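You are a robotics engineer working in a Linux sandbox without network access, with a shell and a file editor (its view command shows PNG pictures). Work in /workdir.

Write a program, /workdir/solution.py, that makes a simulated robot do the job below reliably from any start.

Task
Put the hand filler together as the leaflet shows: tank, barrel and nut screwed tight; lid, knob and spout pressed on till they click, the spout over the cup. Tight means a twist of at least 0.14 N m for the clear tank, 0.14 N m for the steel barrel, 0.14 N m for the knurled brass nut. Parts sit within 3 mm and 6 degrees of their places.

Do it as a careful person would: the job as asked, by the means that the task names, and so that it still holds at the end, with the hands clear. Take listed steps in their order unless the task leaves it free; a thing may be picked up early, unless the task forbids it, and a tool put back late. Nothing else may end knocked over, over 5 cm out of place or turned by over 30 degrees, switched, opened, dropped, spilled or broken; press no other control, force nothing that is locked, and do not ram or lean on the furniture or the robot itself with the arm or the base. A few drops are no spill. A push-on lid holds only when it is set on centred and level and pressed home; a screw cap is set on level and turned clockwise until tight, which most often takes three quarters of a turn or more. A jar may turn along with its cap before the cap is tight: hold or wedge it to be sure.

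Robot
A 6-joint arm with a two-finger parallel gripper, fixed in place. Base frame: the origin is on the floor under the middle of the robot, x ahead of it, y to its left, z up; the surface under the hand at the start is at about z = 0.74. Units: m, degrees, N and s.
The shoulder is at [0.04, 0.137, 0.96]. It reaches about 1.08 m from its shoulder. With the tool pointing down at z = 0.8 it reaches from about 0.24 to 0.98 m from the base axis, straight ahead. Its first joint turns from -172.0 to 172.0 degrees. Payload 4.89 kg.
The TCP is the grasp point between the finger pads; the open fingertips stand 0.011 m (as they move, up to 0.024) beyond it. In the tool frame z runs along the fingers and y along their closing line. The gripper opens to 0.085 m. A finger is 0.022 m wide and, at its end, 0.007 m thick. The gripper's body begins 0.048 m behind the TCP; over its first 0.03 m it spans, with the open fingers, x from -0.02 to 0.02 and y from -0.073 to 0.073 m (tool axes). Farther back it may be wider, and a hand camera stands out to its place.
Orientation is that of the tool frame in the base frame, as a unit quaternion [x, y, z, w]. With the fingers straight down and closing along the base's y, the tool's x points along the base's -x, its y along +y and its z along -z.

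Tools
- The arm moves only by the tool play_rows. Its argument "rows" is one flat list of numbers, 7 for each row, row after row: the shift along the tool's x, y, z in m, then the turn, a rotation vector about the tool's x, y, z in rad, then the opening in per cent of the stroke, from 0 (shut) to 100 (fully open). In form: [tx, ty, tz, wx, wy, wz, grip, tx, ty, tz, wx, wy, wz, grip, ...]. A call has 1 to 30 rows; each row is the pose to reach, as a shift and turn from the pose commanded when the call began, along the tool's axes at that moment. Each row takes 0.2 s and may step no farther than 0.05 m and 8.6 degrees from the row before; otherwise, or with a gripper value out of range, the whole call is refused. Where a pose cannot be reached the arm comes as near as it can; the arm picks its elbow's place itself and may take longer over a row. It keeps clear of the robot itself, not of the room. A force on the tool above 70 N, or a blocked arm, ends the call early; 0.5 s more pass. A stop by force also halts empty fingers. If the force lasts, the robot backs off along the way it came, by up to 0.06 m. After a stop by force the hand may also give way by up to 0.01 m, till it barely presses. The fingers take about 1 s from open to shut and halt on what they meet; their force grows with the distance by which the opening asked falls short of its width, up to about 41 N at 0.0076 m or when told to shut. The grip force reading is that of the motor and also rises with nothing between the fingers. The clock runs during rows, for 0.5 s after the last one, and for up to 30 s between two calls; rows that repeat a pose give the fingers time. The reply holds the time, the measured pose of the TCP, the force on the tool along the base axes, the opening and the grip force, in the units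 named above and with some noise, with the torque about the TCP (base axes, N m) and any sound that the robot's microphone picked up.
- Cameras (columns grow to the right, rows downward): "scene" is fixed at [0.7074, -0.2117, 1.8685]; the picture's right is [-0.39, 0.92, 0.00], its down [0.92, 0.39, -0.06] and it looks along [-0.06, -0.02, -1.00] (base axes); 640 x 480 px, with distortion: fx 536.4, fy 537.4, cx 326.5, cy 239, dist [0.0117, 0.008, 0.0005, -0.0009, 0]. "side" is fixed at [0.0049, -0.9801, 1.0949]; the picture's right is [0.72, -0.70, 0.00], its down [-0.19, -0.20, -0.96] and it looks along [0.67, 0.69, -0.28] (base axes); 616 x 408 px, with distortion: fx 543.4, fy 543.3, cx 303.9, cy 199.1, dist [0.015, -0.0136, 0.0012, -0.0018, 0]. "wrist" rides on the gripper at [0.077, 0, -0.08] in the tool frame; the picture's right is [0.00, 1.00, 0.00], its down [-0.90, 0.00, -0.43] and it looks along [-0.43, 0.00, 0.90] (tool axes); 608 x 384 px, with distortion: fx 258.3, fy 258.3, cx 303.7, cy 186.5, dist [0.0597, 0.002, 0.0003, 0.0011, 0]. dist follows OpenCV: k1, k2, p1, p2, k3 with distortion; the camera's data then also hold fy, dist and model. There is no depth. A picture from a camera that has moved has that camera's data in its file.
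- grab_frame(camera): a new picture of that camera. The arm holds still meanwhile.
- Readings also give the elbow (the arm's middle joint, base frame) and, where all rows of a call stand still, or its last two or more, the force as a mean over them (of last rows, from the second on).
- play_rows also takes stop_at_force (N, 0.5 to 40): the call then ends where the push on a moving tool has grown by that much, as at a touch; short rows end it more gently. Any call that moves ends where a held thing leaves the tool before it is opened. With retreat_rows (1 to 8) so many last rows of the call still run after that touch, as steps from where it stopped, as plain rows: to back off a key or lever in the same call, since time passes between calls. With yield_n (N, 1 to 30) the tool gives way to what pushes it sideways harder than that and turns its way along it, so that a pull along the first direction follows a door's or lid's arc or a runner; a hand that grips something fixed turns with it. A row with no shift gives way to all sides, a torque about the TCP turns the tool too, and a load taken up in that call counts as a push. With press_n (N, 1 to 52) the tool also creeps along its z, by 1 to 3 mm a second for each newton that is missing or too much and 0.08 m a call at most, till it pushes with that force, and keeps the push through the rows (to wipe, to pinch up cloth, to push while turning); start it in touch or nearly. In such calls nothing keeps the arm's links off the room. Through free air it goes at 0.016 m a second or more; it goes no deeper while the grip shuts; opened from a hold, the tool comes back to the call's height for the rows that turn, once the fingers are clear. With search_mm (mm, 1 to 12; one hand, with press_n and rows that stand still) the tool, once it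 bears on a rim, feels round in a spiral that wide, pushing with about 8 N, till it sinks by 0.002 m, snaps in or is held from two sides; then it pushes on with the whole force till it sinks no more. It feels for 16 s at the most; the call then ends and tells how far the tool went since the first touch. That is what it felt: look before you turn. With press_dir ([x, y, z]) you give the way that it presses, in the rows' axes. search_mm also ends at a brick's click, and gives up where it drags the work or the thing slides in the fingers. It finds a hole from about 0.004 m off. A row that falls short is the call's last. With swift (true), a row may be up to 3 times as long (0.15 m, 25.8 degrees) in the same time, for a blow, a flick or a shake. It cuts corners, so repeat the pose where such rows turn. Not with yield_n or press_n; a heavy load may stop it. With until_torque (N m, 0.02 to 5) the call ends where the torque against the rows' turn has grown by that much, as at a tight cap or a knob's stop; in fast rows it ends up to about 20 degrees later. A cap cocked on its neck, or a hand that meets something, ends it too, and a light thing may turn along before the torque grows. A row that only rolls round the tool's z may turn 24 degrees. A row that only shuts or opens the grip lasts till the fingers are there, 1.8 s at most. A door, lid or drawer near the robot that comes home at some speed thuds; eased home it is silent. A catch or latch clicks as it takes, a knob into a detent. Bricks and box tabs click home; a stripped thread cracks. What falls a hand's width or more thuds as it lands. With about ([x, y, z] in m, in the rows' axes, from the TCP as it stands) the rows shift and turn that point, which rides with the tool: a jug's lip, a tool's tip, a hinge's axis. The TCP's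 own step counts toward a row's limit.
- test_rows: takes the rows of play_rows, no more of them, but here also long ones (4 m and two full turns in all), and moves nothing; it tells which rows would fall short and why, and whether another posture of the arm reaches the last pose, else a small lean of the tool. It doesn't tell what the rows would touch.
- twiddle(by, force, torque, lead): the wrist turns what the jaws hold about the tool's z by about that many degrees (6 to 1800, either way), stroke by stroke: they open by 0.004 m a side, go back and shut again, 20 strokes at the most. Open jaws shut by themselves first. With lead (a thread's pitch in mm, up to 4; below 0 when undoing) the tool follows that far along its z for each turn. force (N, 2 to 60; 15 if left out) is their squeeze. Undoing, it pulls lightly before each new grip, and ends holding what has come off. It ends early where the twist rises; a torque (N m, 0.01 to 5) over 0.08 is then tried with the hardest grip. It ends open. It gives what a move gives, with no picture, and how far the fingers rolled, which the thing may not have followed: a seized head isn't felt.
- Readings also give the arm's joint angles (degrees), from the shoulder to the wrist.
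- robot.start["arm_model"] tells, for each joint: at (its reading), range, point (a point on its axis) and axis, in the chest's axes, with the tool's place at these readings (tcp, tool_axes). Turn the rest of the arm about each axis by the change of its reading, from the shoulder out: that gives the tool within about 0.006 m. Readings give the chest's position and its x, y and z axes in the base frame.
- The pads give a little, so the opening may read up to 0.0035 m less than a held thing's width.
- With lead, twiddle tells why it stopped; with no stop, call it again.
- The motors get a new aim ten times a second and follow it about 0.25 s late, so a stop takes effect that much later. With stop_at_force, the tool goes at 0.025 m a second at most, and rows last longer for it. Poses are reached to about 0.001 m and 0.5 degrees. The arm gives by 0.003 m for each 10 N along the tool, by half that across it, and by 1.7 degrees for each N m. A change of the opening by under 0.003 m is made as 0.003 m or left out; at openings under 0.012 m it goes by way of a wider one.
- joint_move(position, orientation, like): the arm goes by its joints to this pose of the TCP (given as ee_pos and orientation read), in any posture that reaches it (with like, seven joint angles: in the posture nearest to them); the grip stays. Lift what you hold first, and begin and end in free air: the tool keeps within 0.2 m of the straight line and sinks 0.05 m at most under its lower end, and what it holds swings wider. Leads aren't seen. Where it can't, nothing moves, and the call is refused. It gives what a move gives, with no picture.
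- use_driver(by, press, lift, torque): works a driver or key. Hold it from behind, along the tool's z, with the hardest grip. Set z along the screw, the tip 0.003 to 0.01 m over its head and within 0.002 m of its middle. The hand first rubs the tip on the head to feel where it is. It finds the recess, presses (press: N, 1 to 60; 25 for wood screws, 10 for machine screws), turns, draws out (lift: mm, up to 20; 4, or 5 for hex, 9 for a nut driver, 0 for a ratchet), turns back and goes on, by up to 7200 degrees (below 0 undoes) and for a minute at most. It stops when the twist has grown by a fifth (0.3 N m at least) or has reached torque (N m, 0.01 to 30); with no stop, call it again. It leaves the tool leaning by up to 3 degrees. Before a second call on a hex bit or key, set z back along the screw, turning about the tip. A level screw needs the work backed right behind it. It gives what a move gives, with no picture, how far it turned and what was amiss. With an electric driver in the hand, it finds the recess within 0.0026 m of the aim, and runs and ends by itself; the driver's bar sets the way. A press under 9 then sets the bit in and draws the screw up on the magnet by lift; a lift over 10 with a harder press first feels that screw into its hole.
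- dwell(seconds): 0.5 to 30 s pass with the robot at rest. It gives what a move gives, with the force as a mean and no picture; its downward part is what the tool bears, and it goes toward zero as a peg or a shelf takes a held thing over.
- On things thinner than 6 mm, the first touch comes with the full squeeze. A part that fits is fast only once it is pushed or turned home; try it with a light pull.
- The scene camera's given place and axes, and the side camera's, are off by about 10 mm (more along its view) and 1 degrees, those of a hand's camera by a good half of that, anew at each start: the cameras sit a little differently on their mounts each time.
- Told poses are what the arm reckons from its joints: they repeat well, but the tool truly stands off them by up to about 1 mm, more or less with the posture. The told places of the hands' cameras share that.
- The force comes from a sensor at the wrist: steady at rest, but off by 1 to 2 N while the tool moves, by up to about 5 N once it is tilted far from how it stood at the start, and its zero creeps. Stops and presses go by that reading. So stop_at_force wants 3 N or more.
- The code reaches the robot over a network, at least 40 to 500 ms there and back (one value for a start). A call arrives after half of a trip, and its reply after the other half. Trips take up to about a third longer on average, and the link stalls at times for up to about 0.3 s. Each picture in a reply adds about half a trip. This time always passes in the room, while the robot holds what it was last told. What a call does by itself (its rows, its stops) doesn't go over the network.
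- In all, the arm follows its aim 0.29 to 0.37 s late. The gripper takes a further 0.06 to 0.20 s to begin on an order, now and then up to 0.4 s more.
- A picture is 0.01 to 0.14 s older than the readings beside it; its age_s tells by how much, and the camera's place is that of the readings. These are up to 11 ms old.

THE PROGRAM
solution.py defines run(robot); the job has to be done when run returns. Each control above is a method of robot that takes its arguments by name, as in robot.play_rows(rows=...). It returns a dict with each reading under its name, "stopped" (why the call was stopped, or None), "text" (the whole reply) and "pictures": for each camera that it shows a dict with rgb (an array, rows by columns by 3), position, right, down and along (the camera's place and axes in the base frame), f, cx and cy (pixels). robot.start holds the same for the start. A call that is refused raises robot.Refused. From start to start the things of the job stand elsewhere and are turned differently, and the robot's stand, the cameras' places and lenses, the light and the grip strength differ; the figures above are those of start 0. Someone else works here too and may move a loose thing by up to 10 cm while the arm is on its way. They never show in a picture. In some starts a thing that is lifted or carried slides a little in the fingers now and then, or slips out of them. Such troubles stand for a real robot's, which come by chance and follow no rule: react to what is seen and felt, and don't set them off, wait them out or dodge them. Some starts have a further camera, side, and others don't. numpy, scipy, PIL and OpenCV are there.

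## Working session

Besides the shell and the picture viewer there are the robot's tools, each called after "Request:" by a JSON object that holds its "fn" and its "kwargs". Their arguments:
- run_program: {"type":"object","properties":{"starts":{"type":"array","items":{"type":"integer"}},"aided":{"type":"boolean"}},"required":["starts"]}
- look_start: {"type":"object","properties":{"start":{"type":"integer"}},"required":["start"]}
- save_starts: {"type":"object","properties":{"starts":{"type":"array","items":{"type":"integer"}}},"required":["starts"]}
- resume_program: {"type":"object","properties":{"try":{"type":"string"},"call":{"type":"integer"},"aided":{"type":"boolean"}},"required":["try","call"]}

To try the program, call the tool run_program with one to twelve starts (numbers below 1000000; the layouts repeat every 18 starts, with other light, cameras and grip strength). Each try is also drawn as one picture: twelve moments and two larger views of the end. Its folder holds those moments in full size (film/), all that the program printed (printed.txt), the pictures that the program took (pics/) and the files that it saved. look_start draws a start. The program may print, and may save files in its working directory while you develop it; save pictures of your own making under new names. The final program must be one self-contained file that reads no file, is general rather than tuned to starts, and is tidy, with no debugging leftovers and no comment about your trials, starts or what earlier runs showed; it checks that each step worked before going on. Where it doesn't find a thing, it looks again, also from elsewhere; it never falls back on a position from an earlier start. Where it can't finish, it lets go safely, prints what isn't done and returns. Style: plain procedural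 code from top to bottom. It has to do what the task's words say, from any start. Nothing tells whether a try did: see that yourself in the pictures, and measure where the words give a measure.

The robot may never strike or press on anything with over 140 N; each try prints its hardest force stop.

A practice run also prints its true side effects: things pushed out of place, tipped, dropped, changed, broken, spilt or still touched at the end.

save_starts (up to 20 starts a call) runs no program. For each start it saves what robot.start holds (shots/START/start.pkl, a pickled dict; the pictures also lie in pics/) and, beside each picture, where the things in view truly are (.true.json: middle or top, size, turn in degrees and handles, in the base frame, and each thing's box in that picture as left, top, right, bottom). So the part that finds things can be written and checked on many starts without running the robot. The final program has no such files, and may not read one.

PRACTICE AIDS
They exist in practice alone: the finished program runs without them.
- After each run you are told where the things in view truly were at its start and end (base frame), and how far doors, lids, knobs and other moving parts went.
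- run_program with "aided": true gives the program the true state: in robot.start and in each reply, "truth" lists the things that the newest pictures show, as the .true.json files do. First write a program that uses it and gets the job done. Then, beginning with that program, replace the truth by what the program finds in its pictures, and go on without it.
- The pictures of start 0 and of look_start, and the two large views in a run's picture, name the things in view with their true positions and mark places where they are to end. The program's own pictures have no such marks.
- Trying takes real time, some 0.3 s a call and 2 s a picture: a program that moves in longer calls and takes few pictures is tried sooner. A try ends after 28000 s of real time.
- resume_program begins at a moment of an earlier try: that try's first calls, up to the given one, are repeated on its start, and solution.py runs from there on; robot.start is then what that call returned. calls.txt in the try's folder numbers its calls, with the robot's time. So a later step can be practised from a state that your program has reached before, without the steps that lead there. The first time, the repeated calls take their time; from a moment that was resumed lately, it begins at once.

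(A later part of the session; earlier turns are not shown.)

```bash
cd /workdir && sed -n 521,1080p solution.py
```

```text
        bare = (likeness(view['colours'], *BARE) > 0.5) & (view['near'] > 1)
        if bare.mean() > 0.03:
            view['colours'][..., 0] /= np.median(level[bare])
    return view['colours']


def likeness(colour, tint, shade):
    """From 0 to 1, how well colours agree with a tint and a range of brightness."""
    tint, size = np.array(tint), np.linalg.norm(tint)
    share = np.clip(colour[..., 1:] @ tint / size ** 2, 0.7, 1.4) if size > 0.2 else np.ones(1)
    grain = np.maximum(0.025 / (colour[..., 0] + 0.01), 0.05 + 0.1 * size)
    off = np.linalg.norm((colour[..., 1:] - share[..., None] * tint) * [1, 1.5], axis=-1) / grain
    dark = np.maximum(np.maximum(shade[0] - colour[..., 0], colour[..., 0] - shade[1]), 0) / 0.08
    return np.exp(-0.5 * (off ** 2 + dark ** 2))


def known_edges(view):
    """The pixels on which the edges of the foot and the boards lie."""
    key = b''.join(T.tobytes() for T in world['fixtures'].values())
    if key not in view['maps']:
        mask = view['maps'][key] = np.zeros(view['near'].shape, np.uint8)
        for name, T in world['fixtures'].items():
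            X, D = outline(FIXTURES[name], put(inv(T), view['eye']))
            ends, depth = project(view, put(T, X[:, None] + D[:, None] * [[-0.004], [0.004]]))
            cv2.polylines(mask, list((4 * ends[depth.min(1) > 0.03]).astype(np.int32)), False, 1, 3, shift=2)
    return view['maps'][key]


def strange_edges(view, name):
    """For each pixel, how many edges lie around it that nothing but the named part can account for."""
    known = known_edges(view).copy()
    for other, T in world['parts'].items():
        uv, depth = project(view, put(T, PARTS[other]['skin']))
        if other != name and depth.min() > 0.03:
            cv2.fillConvexPoly(known, cv2.convexHull(uv.astype(np.int32)), 1)
    strange = edge_maps(view, 0).max(0) * (1 - cv2.dilate(known, np.ones((5, 5), np.uint8)))
    return np.minimum(cv2.GaussianBlur(strange / np.float32(80), (0, 0), 4), 1)


def vote(views, X, tint, shade, strange=None):
    """How like the given colour the points X look, over the pictures that show them.

    With the name of a part for strange, only points count that lie among edges which may be its own."""
    total, count = np.zeros((2, *X.shape[:-1]))
    for view in views:
        seen = in_sight(view, X)
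        if 'leaflet' in world['fixtures']:
            seen[seen] = ~hidden(standing([SHADE], world['fixtures']['leaflet'])[0], X[seen], view['eye'])
        uv = project(view, X[seen])[0]
        weight = sample(strange_edges(view, strange), uv) if strange else 1
        total[seen] += weight * likeness(sample(colours(view), uv), tint, shade)
        count += seen
    return total / (count + 0.1)


# ---------------------------------------------------------------- finding things

FLAT = np.array([0.01, 0.01, 0, 0, 0, 0.05])  # how far the first guess of a thing on the table may be off
CELL = 0.004  # the step of the search grid
FOUND = 0.145  # the least score of a part that is really there


def solids(without=()):
    """All known solids in the base frame."""
    things = [(FIXTURES[name], T) for name, T in world['fixtures'].items() if name not in without]
    things += [(PARTS[name]['body'], T) for name, T in world['parts'].items() if name not in without]
    return [solid for body, T in things for solid in standing(body, T)]


def solids_near(p, reach, without=()):
    return [solid for solid in solids(without) if distance(solid, p[None])[0] < reach]


def seat_of(name):
    return world['fixtures']['foot'] @ pose(PARTS[name]['seat'])


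def turned_over(name, T):
    return T @ pose(UP * PARTS[name]['height']) @ spin(180, 1)


def at_seat(name, above=0.012, T=None, any_way=False):
    """Whether a part sits in its seat, or no more than so far above it. The piston has play in the barrel."""
    P, slack = PARTS[name], 2 if name == 'piston' else 1
    T = inv(seat_of(name)) @ (world['parts'][name] if T is None else T)
    if P['either_end'] and T[2, 2] < 0:
        T = turned_over(name, T)
    off = (put(T, P['middle']) - P['middle']) / slack
    aligned = P['round'] or any_way or angle(T[:3, 0], np.eye(3)[0]) < 4.5
    return np.hypot(*off[:2]) < 0.003 and -0.003 < off[2] < above and angle(T[:3, 2], UP) < 6 * slack and aligned


def showing(views, p, most=3):
    """The pictures that show a place from nearest by."""
    around = p + lattice((0.012, 0.012, 0), 0.012)
    views = [view for view in views if in_sight(view, around).mean() > 0.6]
    return sorted(views, key=lambda view: np.linalg.norm(view['eye'] - p))[:most]


def find_fixture(views, name, centre, span, yaws):
    """The pose and the score of a foot, board or leaflet within span of the centre."""
    body, offsets = FIXTURES[name], lattice((span, span, 0), 0.01)
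    scores = np.array([scan(views, body, pose(centre) @ spin(yaw), offsets, 4, 100) for yaw in yaws])
    found = []
    for k in np.argsort(-scores.max(1))[:6]:
        T = pose(centre + offsets[scores[k].argmax()]) @ spin(yaws[k])
        found.append(fit(views, body, T, FLAT, (9, 7, 5, 3, 2, 2)))
    return max(found, key=lambda f: f[1])


def foot_in(view):
    """The pose and the score of the foot as one picture alone shows it, near where it is expected."""
    offsets, fits = lattice((0.024, 0.024, 0), 0.003), []
    for yaw in (-1.5, 0, 1.5):
        T = world['fixtures']['foot'] @ spin(yaw)
        T = shifted(T, offsets[scan([view], FIXTURES['foot'], T, offsets, 2).argmax()])
        fits.append(fit([view], FIXTURES['foot'], T, np.repeat([0.005, 0.02], 3), (6, 5, 4, 3, 2, 1.5, 1.5)))
    return max(fits, key=lambda f: f[1])


def calibrate(views):
    """Finds the wrist camera's true seat, and the foot with it, from pictures all round the foot.

    Returns whether the pictures agree with each other."""
    slack, corners = np.repeat([0.005, 0.01], 3), skin(FIXTURES['foot'][:2])

    def state(x):
        return world['fixtures']['foot'] @ nudge(x[:6] * FLAT), nudge(x[6:] * slack)

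    def misses(x):
        T, mount = state(x)
        shown = [project(dict(view, C=mount @ inv(view['told'])), put(T, corners))[0] for view in views]
        return np.r_[x, (np.array(shown) - seen).ravel()]

    for _ in range(2):
        alone = [foot_in(place_view(view)) for view in views]
        seen = np.array([project(view, put(T, corners))[0] for view, (T, score) in zip(views, alone)])
        T, world['mount'] = state(least_squares(misses, np.zeros(12), loss='soft_l1').x)
        world['fixtures']['foot'], together = fit(views, FIXTURES['foot'], T, FLAT, (4, 3, 2, 2, 1.5), mount=slack)
    return together > max(0.3, 0.85 * np.mean([score for T, score in alone]))


def ground(centre, span):
    """A square grid of places on the table, the boards and the foot."""
    n = 2 * round(span / CELL) + 1
    X = lattice((span, span, 0), CELL) + [centre[0], centre[1], TABLE]
    for name, T in world['fixtures'].items():
        for top in standing(FIXTURES[name][:{'foot': 2, 'leaflet': 0}.get(name, 1)], T):
            over = np.all(np.abs(put(inv(top['T']), X)[:, :2]) < top['half'][:2], axis=1)
            X[over, 2] = top['T'][2, 3] + top['half'][2]
    return X.reshape(n, n, 3)


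def grounded(name, T):
    """The pose raised or lowered till the middle of the part's lowest side is level with the top under it."""
    P = PARTS[name]
    heights = put(T, P['skin'] if abs(T[2, 2]) < 0.999 else np.outer([0, P['height']], UP))[:, 2]
    return shifted(T, UP * (ground(put(T, P['middle']), 0)[0, 0, 2] - heights.min()))


def learn_table(views):
    """The colour of the table, and its outline as far as the pictures show it."""
    around = lattice((0.5, 0.5, 0), 0.01) + world['fixtures']['foot'][:3, 3]
    around = around[bearing(around)[1] < bearing(world['fixtures']['foot'][:3, 3])[1]]
    seen = np.vstack([sample(view['image'], project(view, around[in_sight(view, around)])[0]) for view in views])
    green = seen[:, 1] / seen.mean(1)
    world['table'] = np.median(seen[np.abs(green - np.percentile(green, 75)) < 0.015], axis=0)
    X = ground(world['fixtures']['foot'][:3, 3], 0.9)[::3, ::3]
    bare = ndimage.binary_opening(vote(views, X, *BARE) > 0.55, iterations=2)
    patches = ndimage.label(ndimage.binary_dilation(bare, iterations=3))[0] * bare
    top = X[patches == np.bincount(patches[bare]).argmax()]
    world['edge'] = cv2.convexHull(top[:, :2].astype(np.float32))[:, 0]


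def on_table(X, walls=False):
    """How far inside the table's outline the places lie; with walls, only its ends and its far side count."""
    inward = unit(np.roll(world['edge'], -1, axis=0) - world['edge'])[:, ::-1] * [-1, 1]
    offset = (world['edge'] * inward).sum(1)
    counts = (inward @ BASE[:2] - offset > 0.2) | (not walls)
    return (X[..., :2] @ inward[counts].T - offset[counts]).min(-1, initial=9)


def touching_down(name, turn):
    """The pose of a part that is turned so, with its middle over the origin and its lowest point level with it."""
    P = PARTS[name]
    return shifted(turn, -UP * put(turn, P['skin'] - P['middle'])[:, 2].min()) @ pose(-P['middle'])


def resting(name):
    """The poses in which a part comes to rest on a flat top."""
    P = PARTS[name]
    if P['round']:
        leans = np.arange(0, 91 if P['either_end'] else 181)
        height = np.array([-put(spin(lean, 1), P['skin'] - P['middle'])[:, 2].min() for lean in leans])
        turns = [spin(lean, 1) for lean in leans[height <= ndimage.minimum_filter1d(height, 9, mode='mirror')]]
    else:
        turns = [np.eye(4), spin(180, 1), spin(90, 1) @ spin(11), spin(90, 1) @ spin(169)]
    return [touching_down(name, turn) for turn in turns]


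def tint_score(views, name, T):
    """How well the pictures show a part's colour where it would be."""
    P = PARTS[name]
    inner = np.array([(r * 0.7 * np.cos(a), r * 0.7 * np.sin(a), z0 + (z1 - z0) * k) for r, z0, z1 in P['holds']
                      for k in (0.3, 0.7) for a in np.arange(5) * 1.257])
    score = np.sort(vote(views, put(T, inner), P['tint'], P['shade']))[len(inner) // 3:].mean()
    if P['top'] and T[2, 2] > 0.9:
        score = max(score, vote(views, put(T, lattice((0.003, 0.003, 0), 0.003) + UP * P['height']), *P['top']).mean())
    return score


def as_solid(views, name):
    """The pictures as they suit a part: for the spring, its colour alone, with the gaps between its coils filled."""
    if name != 'spring':
        return views
    for view in views:
        if 'coil' not in view:
            like = likeness(colours(view), PARTS[name]['tint'], (0.12, 2)).astype(np.float32)
            like = cv2.GaussianBlur(np.minimum(3 * like, 1), (0, 0), 0.6)
            like = cv2.morphologyEx(like, cv2.MORPH_CLOSE, cv2.getStructuringElement(cv2.MORPH_ELLIPSE, (13, 13)))
            view['coil'] = dict(image=np.dstack([60 + 80 * like] * 3), maps={})
    return [dict(view, **view['coil']) for view in views]


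def refine(views, name, T, off=0.003, level=True):
    """A part's fitted pose, and how well the edges bear it out in every picture and every direction.

    A part that stands on end stays level, unless told otherwise."""
    P, seen = PARTS[name], as_solid(views, name)
    lean = 0 if level and abs(T[2, 2]) > 0.9999 else 0.12
    loose = [off, off, off, lean, lean, 0 if P['round'] and not lean else 0.15]
    others = solids_near(put(T, P['middle']), 0.09, (name, 'tank'))
    T = fit(seen, P['body'], T, loose, pivot=P['middle'], others=others)[0]
    shares = []
    for view, solid_view in zip(views, seen):
        X, uv, across, strength, length = match(solid_view, P['body'], T, 1.5, others)
        miss = ((project(view, put(T, X))[0] - uv) * across).sum(1)
        heading = np.round(np.arctan2(across[:, 1], across[:, 0]) / np.pi * 6).astype(int) % 6
        new = 1 - P['grey'] * sample(known_edges(view), uv, cv2.INTER_NEAREST)
        hits, tries = (np.bincount(heading, new * w, 6) for w in (strength / (1 + (miss / 0.6) ** 2), length))
        shares.append((hits + 0.3) / (tries + 3))
    return T, np.exp(np.log(shares).mean())


def poses_at(views, name, p, span, turns, spread=1):
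    """Fits of a part within span of the place p, from the turns that look most promising."""
    P = PARTS[name]
    offsets, seen = lattice(span, 0.003), as_solid(views, name)
    tried = []
    for turn in turns:
        yaws = [0] if P['round'] and abs(turn[2, 2]) > 0.9999 else range(0, 360, 10 if P['height'] > 0.04 else 15)
        scores = np.array([scan(seen, P['body'], pose(p) @ spin(yaw) @ turn, offsets, spread) for yaw in yaws])
        best = scores.max(1)
        peaks = np.flatnonzero(best >= ndimage.maximum_filter1d(best, 3, mode='wrap'))
        tried += [(best[k], pose(p + offsets[scores[k].argmax()]) @ spin(yaws[k]) @ turn)
                  for k in peaks[np.argsort(-best[peaks])][:2]]
    tried.sort(key=lambda t: -t[0])
    return [refine(views, name, T) for score, T in tried[:6] if score > 0.7 * tried[0][0]]


def could_rest(name, T):
    """How believable a pose is: a part neither floats nor sinks into other things, and mostly lies flat."""
    X = put(T, PARTS[name]['skin'])
    upright, above = abs(T[2, 2]) > 0.9, X[:, 2].min() - TABLE
    afloat = min([above] + [distance(solid, X).min() for solid in solids_near(X.mean(0), 0.07, (name,))])
    holding = ['parts board', 'fittings board'] if upright else []
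    if upright and np.linalg.norm((T - seat_of(name))[:2, 3]) < 0.008 and X[:, 2].min() > seat_of(name)[2, 3] - 0.004:
        holding += ['foot', *world['fitted']]
    others = solids_near(X.mean(0), 0.07, (name, *holding)) + standing([SHADE], world['fixtures']['leaflet'])
    sunk = -min([above] + [distance(dict(solid, bore=0), X).min() for solid in others])
    flat = min(abs(angle(T[:3, 2], UP) - angle(turn[:3, 2], UP)) for turn in resting(name)) < 2
    on_foot = 'foot' not in holding and ground(X.mean(0), 0)[0, 0, 2] > TABLE + 0.009
    middle = put(T, PARTS[name]['middle'])
    doubts = sum(other == name and np.linalg.norm(p - middle) < 0.015 for other, p in world['doubted'])
    return (1 if flat else 0.9) * (0.7 if on_foot else 1) * 0.8 ** doubts / (1 + (max(afloat, sunk, 0) / 0.007) ** 2)


def best_first(fits):
    return sorted(fits, key=lambda f: -f[1])


def ranked(views, name, fits):
    """The fits, best first, weighed by the part's colour and by whether it could rest so."""
    return best_first([(T, score * tint_score(views, name, T) ** 0.5 * could_rest(name, T)) for T, score in fits])


def candidates(views, name, centre, span, expected=()):
    """Scored poses of a part: where it is expected, and wherever its colour shows within span of the centre."""
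    P = PARTS[name]
    X = ground(centre, span)
    lifted = X + UP * np.clip(P['height'] / 2, 0.008, 0.02)
    strange = name if name == 'piston' else None  # it has the colour of the boards
    like = vote(views, lifted, P['tint'], P['shade'], strange)
    if P['top']:
        like = np.maximum(like, 2 * vote(views, X + UP * P['height'], *P['top'], strange) ** 2)
    like *= on_table(X) > 0.012 * P['grey']
    for solid in solids((name,)) + standing([SHADE], world['fixtures']['leaflet']):
        some = like > 0.05
        like[some] *= distance(dict(solid, bore=0), lifted[some]) > 0.002
    like = ndimage.gaussian_filter(like, P['holds'][:, 0].max() / CELL / 2)
    peaks = np.argwhere((like >= ndimage.maximum_filter(like, 11)) & (like > max(0.06, 0.3 * like.max())))
    found = []
    for T in expected:
        near = showing(views, put(T, P['middle']))
        T, score = ranked(near, name, [refine(near, name, T, 0.002)])[0] if near else (T, FOUND)
        found.append((T, 1.5 * score))
    for k, (i, j) in enumerate(sorted(peaks, key=lambda ij: -like[tuple(ij)])[:24]):
        if k >= 8 and any(score > 1.3 * FOUND for T, score in found):
            break
        near = showing(views, lifted[i, j])
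        reach = 0.008 + 0.3 * max(P['height'], P['radius'])
        found += ranked(near, name, poses_at(near, name, X[i, j], (reach, reach, 0), resting(name)))[:1]
    return best_first(found)


def explained(views, name, T):
    """How much of the pictures' edges a pose accounts for, less a share of those that it misses."""
    matches = [match(view, PARTS[name]['body'], T, 1.5, ()) for view in as_solid(views, name)]
    return sum(strength.sum() - 0.2 * length.sum() for *_, strength, length in matches)


def study(views, name, guess):
    """The pose and the score of a part that close pictures show near the guess, however it lies."""
    P = PARTS[name]
    middle = put(guess, P['middle'])
    fits = [refine(views, name, guess), refine(views, name, guess, level=False)]
    turns = [pose(R=turn[:3, :3]) @ pose(-P['middle']) for turn in resting(name)]
    if P['round']:
        turns += [spin(lean, 1) @ pose(-P['middle']) for lean in range(15, 90 if P['either_end'] else 180, 15)]
    else:
        turns += [spin(90, 1) @ spin(roll) @ pose(-P['middle']) for roll in range(-180, 1, 20)]
    fits += poses_at(views, name, middle, (0.009, 0.009, 0.006), turns, 2)
    T, score = ranked(views, name, fits)[0]
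    rivals = [guess, turned_over(name, T)] + [T @ spin(yaw) for yaw in (-12, -8, -4, 4, 8, 12) if not P['round']]
    fits = [(T, score)] + ranked(views, name, [refine(views, name, rival) for rival in rivals])
    return max((f for f in fits if f[1] >= 0.7 * score), key=lambda f: explained(views, name, f[0]))


# ---------------------------------------------------------------- planning

OPEN = 0.085
ARM_RADII = np.array([0.075, 0.065, 0.065, 0.06, 0.055, 0.055])
STAND = standing([tube((0, 0, 0), np.eye(4), 820, 270)], pose(BASE * [1, 1, 0]))
APPROACH, LIFT = 0.04, 0.045  # the straight ways to a grasp and up from it
SLANTS = (0, 12, 24, 35, 45, 55, 70, 90, 110, 125, 135, 145, 160)  # angles between the fingers and a part's axis


def room(X, radii, obstacles):
    """For each row of balls, how far it is from the table and the obstacles, up to 4 cm."""
    shape, X = X.shape[:-1], X.reshape(-1, 3)
    radii = np.broadcast_to(radii, shape).ravel()
    free = np.minimum(X[:, 2] - TABLE - radii, 0.04)
    low, high = X.T - radii - 0.04, X.T + radii + 0.04
    for solid in obstacles:
        outer = put(solid['T'], solid['skin'])
        near = np.flatnonzero(low[2] < outer[:, 2].max())
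        for k in (0, 1):
            near = near[(low[k, near] < outer[:, k].max()) & (high[k, near] > outer[:, k].min())]
        if len(near):
            free[near] = np.minimum(free[near], distance(solid, X[near]) - radii[near])
    return free.reshape(shape).min(-1)


def freedom(T, gap, obstacles, load):
    """How far the hand, the points that it carries and the arm keep off everything."""
    balls = np.vstack([hand_balls(gap), np.c_[load, np.zeros(len(load))]])
    X, arm = put(T, balls[:, :3]), arm_points(inverse(T)[0])
    arm = np.concatenate([arm, arm[:, :1] + np.array([[0.4], [0.7]]) * (arm[:, 1:2] - arm[:, :1])], 1)
    free = np.minimum(room(X, balls[:, 3], obstacles), room(arm, ARM_RADII, obstacles + STAND) - 0.005)
    if world['edge'] is not None:
        big = balls[:, 3] > 0.02
        walls = np.c_[on_table(X[:, big], True) - balls[big, 3], on_table(arm[:, 1:4], True) - ARM_RADII[1:4]]
        free = np.minimum(free, walls.min(1) + 0.01)
    return free


def clearance(T, gap, obstacles):
    """The freedom of the empty hand at these poses, or -1 where the arm does not reach."""
    return np.where(inverse(T)[1], freedom(T, gap, obstacles, np.zeros((0, 3))), -1)


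def effort(a, b):
    """How far the joints turn between tool poses, in degrees, with the last one counting less."""
    return (np.degrees(np.abs(inverse(a)[0] - inverse(b)[0])) * [1, 1, 1, 1, 1, 0.4]).max(1)


def joint_line(a, b, step):
    """Tool poses from a to b along a line of the joints, no more than step and 6 degrees apart."""
    qa, qb = inverse(np.array([a, b]))[0]
    fine = forward(np.linspace(qa, qb, 41))
    turn = Rotation.from_matrix(fine[1:, :3, :3] @ fine[:-1, :3, :3].transpose(0, 2, 1)).magnitude().max()
    n = int(40 * max(np.linalg.norm(np.diff(fine[:, :3, 3], axis=0), axis=1).max() / step, np.degrees(turn) / 6)) + 1
    path = forward(np.linspace(qa, qb, n + 1))[1:]
    path[-1] = b
    return path


def route(start, goal, gap, obstacles, load, step):
    """The lowest path that keeps well off everything, or None. It rests a moment at each corner.

    Near its ends it may be as close to things as the ends are, but that never excuses touching the table."""
    if not inverse(goal, 2)[1][0]:
        return None
    ends = np.array([start, goal])
    at_ends, off_table = freedom(ends, gap, obstacles, load), min(freedom(ends, gap, [], load).min() - 0.001, 0.004)
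    options = []
    for rise, inward in product((None, 0.0, 0.03, 0.06, 0.1, 0.15, 0.22), (0, 0.07, 0.16, -0.06)):
        vias = ends.copy()
        if rise is not None:
            vias[:, 2, 3] = ends[:, 2, 3].max() + rise
        vias[:, :2, 3] -= inward * unit(ends[:, :2, 3] - BASE[:2])
        if not inverse(vias, 2)[1].all() and (rise is not None or inward):
            continue
        corners = [start] + [T for T, end in zip(vias, ends) if np.abs(T - end).max() > 0.002] + [goal]
        between = np.vstack([joint_line(a, b, 0.008) for a, b in zip(corners, corners[1:])])
        away = np.linalg.norm(between[:, None, :2, 3] - ends[:, :2, 3], axis=2)
        wanted = np.minimum((at_ends + 0.3 * away).min(1), 0.025) - 0.002
        free = freedom(between, gap, obstacles, load)
        if (free >= np.minimum(wanted, 0.004)).all() and freedom(between, gap, [], load).min() > off_table:
            legs = [joint_line(a, b, step) for a, b in zip(corners, corners[1:])]
            options.append(((wanted - free).max(), np.vstack([np.vstack([leg, leg[-1:]]) for leg in legs])[:-1]))
            if options[-1][0] <= 0:
                break
    return min(options, key=lambda option: option[0])[1] if options else None


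def viewpoint(start, X, without, other=None, slant=30):
    """A tool pose from which the camera has a clear, close view of the points X, unlike that from the other eye."""
    p = X.mean(0)
    ways = [(yaw, pitch, roll, far) for yaw in range(-150, 151, 30) for pitch in (-35, -20, -5, 10, 25)
            for roll in (-20, 0, 20) for far in (0.17, 0.21, 0.27)]
    T = np.array([aimed(p, bearing(p)[0] + yaw, pitch, roll, far) for yaw, pitch, roll, far in ways])
    eyes = put(T, CAMERA[None, :3, 3])[:, 0]
    cost = (0.008 * effort(T, start) + np.abs(ways) @ [0, 0.005, 0.01, 10] + 0.03 * np.abs(angle(eyes - p, UP) - slant)
            + (0 if other is None else 0.08 * np.maximum(45 - angle(eyes - p, other - p), 0)))
    cost[clearance(T, OPEN, solids()) < 0.022] = np.inf
    others = solids_near(p, 0.15, without)
    best = np.inf, None
    for k in np.argsort(cost)[:120]:
        if cost[k] < best[0]:
            best = min(best, (cost[k] + 5 * covered(others, X, eyes[k]) + 3 * shunned(T[k]), T[k]), key=lambda b: b[0])
    return best[1]


def aimed(p, yaw, pitch, roll, far):
    """The tool pose at which the camera looks at p from so far off."""
    T = facing(yaw, pitch, roll)
    return shifted(T, p - put(T @ CAMERA, UP * far))


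def shunned(T):
    """How often tool poses much like these have failed before."""
    differences = [np.abs(T - S) for S in world['shunned']]
    return sum((np.linalg.norm(D[..., :3, 3], axis=-1) < 0.03) & (D[..., :3, :3].max((-1, -2)) < 0.3)
               for D in differences)


def side_grips(P, r, z0, z1):
    """Ways to hold a part across a band of radius r that reaches from z0 to z1."""
    line, tip = np.arange(z0, z1, 0.5 * MM)[:, None] * UP, tip_reach(2 * r)
    heights = np.linspace(z0 + 3 * MM, z1 - 3 * MM, min(int((z1 - z0) / 0.004) + 1, 6))
    ways = []
    for slant in np.unique(np.r_[SLANTS, -np.array(SLANTS), 180]):
        for z, across, depth in product(heights, (-6, 0, 6) if slant % 180 else (0,), (2, 3.5, 5, 8, 12)):
            G = pose(UP * z) @ spin(slant, 1) @ DOWN @ pose((across * MM, 0, depth * MM - tip))
            X = put(inv(G), line)
            touch = (np.abs(X[:, 0]) < 0.0105) & (X[:, 2] < tip - 0.5 * MM) & (X[:, 2] > tip - 0.025)
            if touch.sum() >= 10:
                inside = put(inv(G), P['skin'])
                deep = tip - inside[np.abs(inside[:, 0]) < 0.02, 2].min(initial=tip)
                merit = 20 * (1 - np.exp(-touch.sum() / 20)) - 300 * abs(X[touch, 0].mean()) - 100 * (r + deep)
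                ways.append((G, (2 * r, abs(slant), abs(line[touch, 2].mean() - P['height'] / 2), merit)))
    return ways


def grips(name):
    """All ways to hold a part: the tool's poses in its frame, and the width, slant, lever and merit of each."""
    P = PARTS[name]
    if 'grips' not in P:
        ways = [way for band in P['holds'] for way in side_grips(P, *band)]
        by_its_ends = pose(P['middle']) @ spin(90, 1) @ DOWN @ spin(90)
        for depth in (-2, 1, 4, 8) if P['height'] < OPEN - 0.006 else ():
            G = by_its_ends @ pose(UP * (depth * MM - tip_reach(P['height'])))
            ways.append((G, (P['height'], 90, 0, 0.5 * depth - 8)))
        P['grips'] = [np.array(column) for column in zip(*ways)]
    return P['grips']


def worth(free, least=1.2 * MM):
    """The merit of a clearance."""
    return np.where(free > least, -14 * np.exp(-np.abs(free) / 0.002), -np.inf)


def strain(tilt):
    """What it costs to lean the hand by so many degrees."""
    return 0.07 * tilt + 0.002 * tilt ** 2


def best_placing(name, G, width, targets, obstacles, seated):
    """Of the target poses of a part held at G, the one that suits the arm best, and its merit."""
    P = PARTS[name]
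    if P['round']:
        targets = np.vstack([targets, targets @ spin(180)])
    T = targets @ G
    tilt = angle(T[:, :3, 2], -UP)
    q, reached = inverse(T)
    merit = -strain(tilt) - 0.02 * np.degrees(np.abs(q[:, 5]) + np.abs(q[:, 4] - np.pi / 2)) - 20 * shunned(T)
    keep = reached & (tilt < 62) & inverse(shifted(T, UP * (P['mouth'] - P['seat'][2] + 0.02 if seated else LIFT)))[1]
    if not keep.any():
        return None, -np.inf
    targets, T, merit = targets[keep], T[keep], merit[keep]
    free = clearance(T, width, obstacles)
    if seated and P['fastening'] == 'screw':
        free[:] = np.minimum(free, clearance(T, min(width + 0.02, OPEN), obstacles)).min()
    elif free.max() > MM:
        for back in (0, APPROACH):
            free = np.minimum(free, clearance(T @ pose(-UP * back), width + 0.006, obstacles))
    merit = merit + worth(free)
    return targets[merit.argmax()], merit.max()


def best_opening(T, width, obstacles):
    """For each grasp, the opening with which the fingers get there most freely, and that freedom."""
    gaps = np.minimum(width + np.array([0.015, 0.01, 0.006]), OPEN)
    way = (T[:, None] @ np.array([pose(-UP * back) for back in (0, 0.008, 0.018, 0.029, APPROACH)])).reshape(-1, 4, 4)
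    free = np.array([clearance(way, gap, obstacles).reshape(len(T), -1).min(1) for gap in gaps])
    return gaps[free.argmax(0)], free.max(0)


def plan_move(name, A, targets, steepest=180, seated=False, least=1.2 * MM):
    """A grasp with which a part can be taken from the pose A to one of the target poses, or None."""
    P = PARTS[name]
    holds, figures = grips(name)
    able = (figures[:, 1] <= steepest) & (np.abs(figures[:, 1] - angle(targets[0, :3, 2], UP)) < 62)
    holds, (width, slant, lever, merit) = holds[able], figures[able].T
    level = np.degrees(np.arctan2(A[2, 1], A[2, 0]))
    ends = (A, turned_over(name, A))[:1 + P['either_end']]
    frames = np.array([end @ spin(roll + sign * level) for end, sign in zip(ends, (1, -1))
                       for roll in range(0, 360, 10)])
    T = (frames[:, None] @ holds).reshape(-1, 4, 4)
    hold = np.arange(len(T)) % len(holds)
    tilt, slope = angle(T[:, :3, 2], -UP), np.abs(T[:, 2, 1])
    merit = merit[hold] - 150 * lever[hold] * np.hypot(*A[:2, 2]) - strain(tilt) - 10 * slope
    kept = np.flatnonzero((tilt < 62) & (slope < 0.7))
    q, reached = inverse(T[kept])
    merit[kept] -= 0.015 * np.degrees(np.abs(q[:, 5])) + 20 * shunned(T[kept])
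    kept = kept[reached & inverse(shifted(T[kept], UP * LIFT))[1]]
    bound = merit - strain(np.abs(slant[hold] - angle(targets[0, :3, 2], UP)))
    kept = kept[np.argsort(-bound[kept])]
    others, own = solids((name,)), standing(P['body'], A)
    best, placings = dict(merit=-np.inf), {}
    for batch in np.array_split(kept, len(kept) // 200 + 1):
        for w in np.unique(width):
            some = batch[(width[hold[batch]] == w) & (bound[batch] > best['merit'] + 2)]
            if len(some):
                balls = hand_balls(w)
                some = some[room(put(T[some], balls[:, :3]), balls[:, 3], own) > -0.6 * MM]
            if len(some):
                shut = np.min([clearance(shifted(T[some], UP * up), w, others) for up in (0, 0.02, LIFT)], axis=0)
                some, shut = some[shut > least], shut[shut > least]
```

```bash
cd /workdir && sed -n 1081,1440p solution.py
```

```text
            if not len(some):
                continue
            gaps, free = best_opening(T[some], w, others + own)
            gains = worth(np.minimum(free, shut), least)
            for k, gap, gain in sorted(zip(some, gaps, gains), key=lambda c: -bound[c[0]] - c[2]):
                if bound[k] + gain > best['merit'] + 2:
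                    G, key = (holds[hold[k]], hold[k]) if P['round'] else (inv(A) @ T[k], k)
                    if key not in placings:
                        placings[key] = best_placing(name, G, w, targets, others, seated)
                    if merit[k] + gain + placings[key][1] > best['merit']:
                        best = dict(merit=merit[k] + gain + placings[key][1], part=T[k] @ inv(G), hold=G, gap=gap,
                                    width=w, target=placings[key][0])
    return best if 'hold' in best else None


def plan_fitting(name):
    """A grasp that takes a standing part straight to its seat, or None."""
    P, lean = PARTS[name], angle(world['parts'][name][:3, 2], UP)
    if (min(lean, 180 - lean) if P['either_end'] else lean) > 8:
        return None
    release = shifted(seat_of(name), UP * (P['mouth'] - P['seat'][2] - 0.014) * (P['fastening'] == 'sink'))
    targets = np.array([release @ spin(yaw) for yaw in (range(0, 180, 15) if P['round'] else (0,))])
    return plan_move(name, world['parts'][name], targets, 0 if P['fastening'] == 'screw' else 12, True)


def free_spot(name):
    """A place on the bare table, within easy reach and well away from everything."""
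    azimuth = bearing(world['fixtures']['foot'][:3, 3])[0]
    X = np.array([place_at(azimuth + a, r) for a in range(-52, 53, 4) for r in np.arange(0.4, 0.72, 0.02)])
    free = np.minimum.reduce([distance(solid, X + UP * 0.01) for solid in solids((name,))] + [on_table(X) - 0.02])
    trip = np.linalg.norm(X - world['parts'][name][:3, 3], axis=1)
    return X[np.argmax(np.minimum(free, 0.13) - 0.06 * trip - 0.2 * np.abs(bearing(X)[1] - 0.55))]


def plan_standing(name):
    """A grasp that stands a part up on a free spot or, failing that, lets it settle there in a handier way."""
    P, A, spot = PARTS[name], world['parts'][name], pose(free_spot(name))
    upright = np.array([spot @ spin(yaw) for yaw in range(0, 180 if P['round'] else 360, 15)])
    in_the_open = not solids_near(put(A, P['middle']), P['radius'] + 0.04, (name,))
    plan = plan_move(name, A, upright, 55) or (plan_move(name, A, upright, 55, least=0) if in_the_open else None)
    if plan:
        return plan
    squat, inverted = P['radius'] > 0.9 * P['height'], A[2, 2] < -0.75
    crosswise = [spot @ spin(bearing(spot[:3, 3])[0] + yaw) for yaw in (-120, -105, -90, -70, 70, 90, 105, 120)]
    falls_upright, on_edge, falls_over, as_it_lies = (
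        [T @ touching_down(name, turn) for T in crosswise if fits]
        for turn, fits in ((spin(30, 1), squat), (spin(90, 1), inverted), (spin(120, 1), inverted),
                           (pose(R=A[:3, :3]), not in_the_open)))
    sides = [turn for turn in resting(name) if abs(turn[2, 2]) < 0.5][-1 if P['round'] else 0:]
    lying = [T @ side for side in sides for T in crosswise]
    ready_to_stand = [T for T in lying if plan_move(name, T, upright, 55)]
    for least in (1.2 * MM, -0.5 * MM):
        for targets in (falls_upright, ready_to_stand, lying, on_edge, falls_over, as_it_lies):
            if targets and not plan:
                plan = plan_move(name, A, np.array(targets), least=least)
    return plan


# ---------------------------------------------------------------- moving and looking

OVERVIEW = 0.38  # the camera's height for pictures of the table


class Trouble(Exception):
    """A step did not work; it is worth another look and another try."""


class Stuck(Exception):
    """The job cannot be finished."""


hand = dict(
    robot=None,
    tool=None,    # the measured pose of the TCP
    gap=OPEN,     # the measured opening
    asked=OPEN,   # the opening asked for
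    force=None,
    held=None,    # the name of the part in the fingers,
    hold=None,    # the tool's pose in that part's frame,
    width=None,   # and the opening that it kept when it was taken
)


def note(reply):
    """Takes in the readings of a reply, and notices when the held part is lost."""
    hand['tool'] = pose(reply['ee_pos'], Rotation.from_quat(reply['orientation']).as_matrix())
    hand['gap'], hand['force'] = reply['finger_gap'], np.array(reply['force'])
    if hand['held']:
        name = hand['held']
        world['parts'][name] = hand['tool'] @ inv(hand['hold'])
        if hand['gap'] < hand['width'] - 0.005:
            hand['held'] = None
            world['parts'][name] = grounded(name, world['parts'][name])
            raise Trouble(f'the {name} left the fingers')
    return reply


def play(path, **options):
    """Moves the tool through poses in the base frame."""
    steps = inv(hand['tool']) @ np.array(path)
    grip = np.full(len(steps), hand['asked'] / OPEN * 100)
    rows = np.c_[steps[:, :3, 3], Rotation.from_matrix(steps[:, :3, :3]).as_rotvec(), grip]
    return note(hand['robot'].play_rows(rows=rows.ravel().tolist(), **options))


def set_grip(gap):
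    hand['asked'] = min(gap, OPEN)
    return play([hand['tool']] * 2)


def straight(goal, step=0.01, **options):
    """Moves along a straight line; returns whether the tool was stopped on the way."""
    while True:
        start = hand['tool']
        shift, turn = goal[:3, 3] - start[:3, 3], Rotation.from_matrix(start[:3, :3].T @ goal[:3, :3]).as_rotvec()
        n = int(max(np.linalg.norm(shift) / step, np.degrees(np.linalg.norm(turn)) / 5)) + 1
        path = [shifted(start, shift * k / n) @ nudge(np.r_[0, 0, 0, turn * k / n]) for k in range(1, min(n, 28) + 1)]
        if play(path + path[-1:], **options)['stopped']:
            return True
        if n <= 28 or np.linalg.norm(hand['tool'][:3, 3] - path[-1][:3, 3]) > 0.003:
            return False


def load():
    """The surface of the held part, in the tool frame."""
    return put(inv(hand['hold']), PARTS[hand['held']]['skin']) if hand['held'] else np.zeros((0, 3))


def travel(goal, gap=None):
    """Takes the tool, and what it holds, along a free path to the goal.

    The fingers go to the given gap on the way or, where there is no room for that, afterwards."""
    on_the_way = gap is not None and clearance(hand['tool'][None], gap, solids())[0] >= 0.01
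    if on_the_way:
        hand['asked'] = gap
    width = gap if on_the_way else hand['gap']
    path = route(hand['tool'], goal, width, solids((hand['held'],)), load(), 0.022 if hand['held'] else 0.04)
    if path is None:
        world['shunned'].append(goal)
        raise Trouble('no free path')
    for rows in np.array_split(path, len(path) // 25 + 1):
        stopped = play([*rows, rows[-1]])['stopped']
        if stopped or np.abs(hand['tool'] - rows[-1])[:3].max(0) @ [0.1, 0, 0.1, 1] > 0.012:
            world['shunned'].append(goal)
            raise Trouble(f'the arm did not get there: {stopped}')
    if gap is not None and not on_the_way:
        set_grip(gap)


def look():
    picture = hand['robot'].grab_frame(camera='wrist')['pictures']['wrist']
    return make_view(picture, hand['tool'], hand['gap'])


def over(p, far):
    """The freest tool pose at which the camera looks straight down on a place, and how free it is."""
    T = np.array([aimed(p, bearing(p)[0] + yaw, 25.5, 0, far) for yaw in (-90, -60, -30, 0, 30, 60, 90, 135, -135)])
    free = np.minimum(clearance(T, OPEN, solids()), 0.025)
    return T[free.argmax()], free.max()


def look_down(p, far=OVERVIEW):
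    travel(over(p, far)[0], OPEN)
    return look()


def close_looks(X, without, slant=30):
    """Two close pictures of the points X, from different sides."""
    views = []
    for _ in range(2):
        T = viewpoint(hand['tool'], X, without, views[0]['eye'] if views else None, slant)
        if T is None:
            break
        travel(T, OPEN)
        views.append(look())
    return views


# ---------------------------------------------------------------- knowing where things are

EASIEST_FIRST = ('cup', 'lid', 'strainer', 'ring', 'nut', 'knob', 'blue valve', 'yellow valve', 'spout', 'tank',
                 'barrel', 'piston', 'spring')


def find_foot(azimuth):
    """Looks for the foot, first at the given bearing and then to either side."""
    for turn in (0, 22, -22, 44, -44, 66, -66):
        views = [look_down(place_at(azimuth + turn, 0.67))]
        T, score = find_fixture(views, 'foot', place_at(azimuth + turn, 0.66), 0.2, np.arange(0, 360, 6))
        if score > 0.2:
            views.append(look_down(place_at(bearing(T[:3, 3])[0] + 9, bearing(T[:3, 3])[1])))
            T, score = find_fixture(views[1:], 'foot', place_at(*bearing(T[:3, 3])), 0.03, np.arange(0, 360, 6))
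        if score > 0.25:
            return T
    raise Trouble('the foot was not found')


def sweep(reach, shift=0, spread=1):
    """Pictures of the table along an arc to both sides of the foot."""
    azimuth = bearing(world['fixtures']['foot'][:3, 3])[0]
    azimuths = azimuth + shift + spread * np.linspace(35, -50, 8)
    if bearing(hand['tool'][:3, 3])[0] < azimuth - 8:
        azimuths = azimuths[::-1]
    places = [place_at(a, reach) for a in azimuths]
    return [look_down(p) for p in places if over(p, OVERVIEW)[1] > -0.01]


def find_leaflet(views):
    azimuth, reach = bearing(world['fixtures']['foot'][:3, 3])
    p = place_at(azimuth + 5, reach + 0.16)
    near = sorted(views, key=lambda view: abs(bearing(view['eye'])[0] - azimuth))[:4]
    world['fixtures']['leaflet'] = find_fixture(near, 'leaflet', p, 0.16, azimuth - 90 + np.arange(-45, 45, 3))[0]


def find_boards(views):
    azimuth = bearing(world['fixtures']['foot'][:3, 3])[0]
    for name, side in (('parts board', 29), ('fittings board', -21)):
        p = place_at(azimuth + side, 0.7)
        near = sorted(views, key=lambda view: np.linalg.norm(view['eye'] - p))[:3]
        T, score = find_fixture(near, name, p, 0.28, np.arange(0, 360, 4))
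        world['fixtures'].pop(name, None)
        if score > 0.2:
            world['fixtures'][name] = T


def find_parts(views):
    """Notes where the loose parts lie, and returns all likely places of each."""
    before, foot = world['parts'], world['fixtures']['foot']
    world['parts'] = {name: before[name] for name in world['fitted']}
    places = {}
    for name in EASIEST_FIRST:
        if name not in world['fitted']:
            expected = [before[name]] if name in before else []
            if name == 'piston' and 'fittings board' in world['fixtures']:
                expected.append(world['fixtures']['fittings board'] @ pose(PISTON_HOLDER))
            found = candidates(views, name, foot[:3, 3], 0.76, expected)
            places[name] = [T for T, score in found if score > 0.5 * FOUND]
            if places[name]:
                world['parts'][name] = places[name][0]
    return places


def move_foot(T):
    """Notes a new pose of the foot, and of all that is fitted to it."""
    for name in world['fitted']:
        world['parts'][name] = T @ inv(world['fixtures']['foot']) @ world['parts'][name]
    world['fixtures']['foot'] = T


def check_fixture(views, name):
    """Fits the foot or a board anew; returns whether it is still about where it was."""
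    T = world['fixtures'][name]
    others = solids_near(T[:3, 3], 0.25, tuple(FIXTURES))
    T, score = fit(views, FIXTURES[name], T, [0.002, 0.002, 0.001, 0, 0, 0.01], others=others)
    if score > 0.22 and name == 'foot':
        move_foot(T)
    elif score > 0.22:
        world['fixtures'][name] = T
    return score > 0.22


def first_survey(azimuth):
    """Finds the foot, calibrates the wrist camera on it, and notes where everything lies."""
    world.update(mount=np.eye(4), fixtures={}, edge=None)
    world['fixtures']['foot'] = find_foot(azimuth)
    views = sweep(0.68)
    learn_table(views)
    find_leaflet(views)
    foot = world['fixtures']['foot'][:3, 3] + 0.026 * UP
    close = []
    for turn in (0, 20, -20):
        for yaw, pitch, far in ((-110, 0, 0.25), (-35, -10, 0.22), (35, 20, 0.27), (110, 0, 0.22)):
            T = aimed(foot, bearing(foot)[0] + yaw + turn, pitch, 0, far)
            if clearance(T[None], OPEN, solids())[0] > 0.03:
                travel(T, OPEN)
                close.append(look())
        if len(close) > 2 and calibrate(close + showing(views, foot, 2)):
            break
    else:
        raise Trouble('the camera could not be calibrated')
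    views = [place_view(view) for view in views]
    find_leaflet(views)
    find_boards(views)
    find_parts(views)


def get_bearings(start):
    """Surveys the table, beginning where the fixed camera is aimed, and from further aside if that fails."""
    scene = start['pictures']['scene']
    eye, along = np.array(scene['position']), np.array(scene['along'])
    azimuth = bearing(eye + along * (TABLE - eye[2]) / along[2])[0]
    for aside in (0, 8, -8):
        try:
            return first_survey(azimuth + aside)
        except Trouble as trouble:
            print(f'survey: {trouble}')
    raise Stuck('the table could not be surveyed')


def survey(round_=0):
    """Looks over the whole table again, each round from elsewhere; the last one takes in its near edge as well."""
    views = sweep((0.68, 0.52, 0.74)[round_], (0, -3, 5)[round_])
    if round_ == 2:
        views += sweep(0.36, 10, 1.6)
        learn_table(views)
    foot = world['fixtures']['foot'][:3, 3]
    near = sorted(views, key=lambda view: np.linalg.norm(view['eye'] - foot))[:3]
    if not check_fixture(near, 'foot'):
        T, score = find_fixture(near, 'foot', np.r_[foot[:2], TABLE], 0.14, np.arange(0, 360, 5))
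        if score > 0.25:
            move_foot(T)
    find_boards(views)
    return find_parts(views)


def spring_inside():
    """Whether a look straight down the barrel shows the spring's top coil."""
    view = look_down(put(seat_of('barrel'), UP * PARTS['barrel']['height']), 0.14)
    check_fixture([view], 'foot')
    around = np.array([0.007 * spin(a)[:3, 0] for a in range(0, 360, 15)])
    coil = put(seat_of('spring'), around + UP * PARTS['spring']['height'])
    return vote([view], coil, PARTS['spring']['tint'], (0.05, 1.5)).mean() > 0.25


def check_surroundings(views, name, p):
    """Fits anew what stands near the part at p; returns whether all of it was still there."""
    settled = True
    for other, T in list(world['fixtures'].items()):
        close = distance(standing(FIXTURES[other], T)[0], p[None])[0] < 0.06
        if (other == 'foot') if at_seat(name) else (close and other != 'leaflet'):
            settled &= check_fixture(views, other)
    for other, T in list(world['parts'].items()):
        close = np.linalg.norm(put(T, PARTS[other]['skin']) - p, axis=1).min() < 0.07
        if close and other != name and other not in world['fitted']:
            T, score = study(views, other, T)
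            if score > 0.7 * FOUND:
                world['parts'][other] = T
            else:
                settled = False
    return settled


def examine(name, guess, least=FOUND):
    """Looks closely at a part. Returns whether it was there, and whether all around it was as expected."""
    P = PARTS[name]
    world['parts'][name] = guess
    if name == 'spring' and at_seat(name) and spring_inside():
        return True, True
    p = put(guess, P['middle'])
    views = close_looks(put(guess, P['skin'][::5]), (name,))
    if not views:
        del world['parts'][name]
        return False, True
    settled = check_surroundings(views, name, p)
    T, score = study(views, name, guess)
    if score < (least if at_seat(name, T=T) else 1.5 * FOUND):
        others = [study(views, name, T) for T, _ in candidates(views, name, p, 0.12)[:2]]
        T, score = max([(T, score)] + [f for f in others if f[1] > 1.3 * score], key=lambda f: f[1])
    if score < least:
        del world['parts'][name]
```

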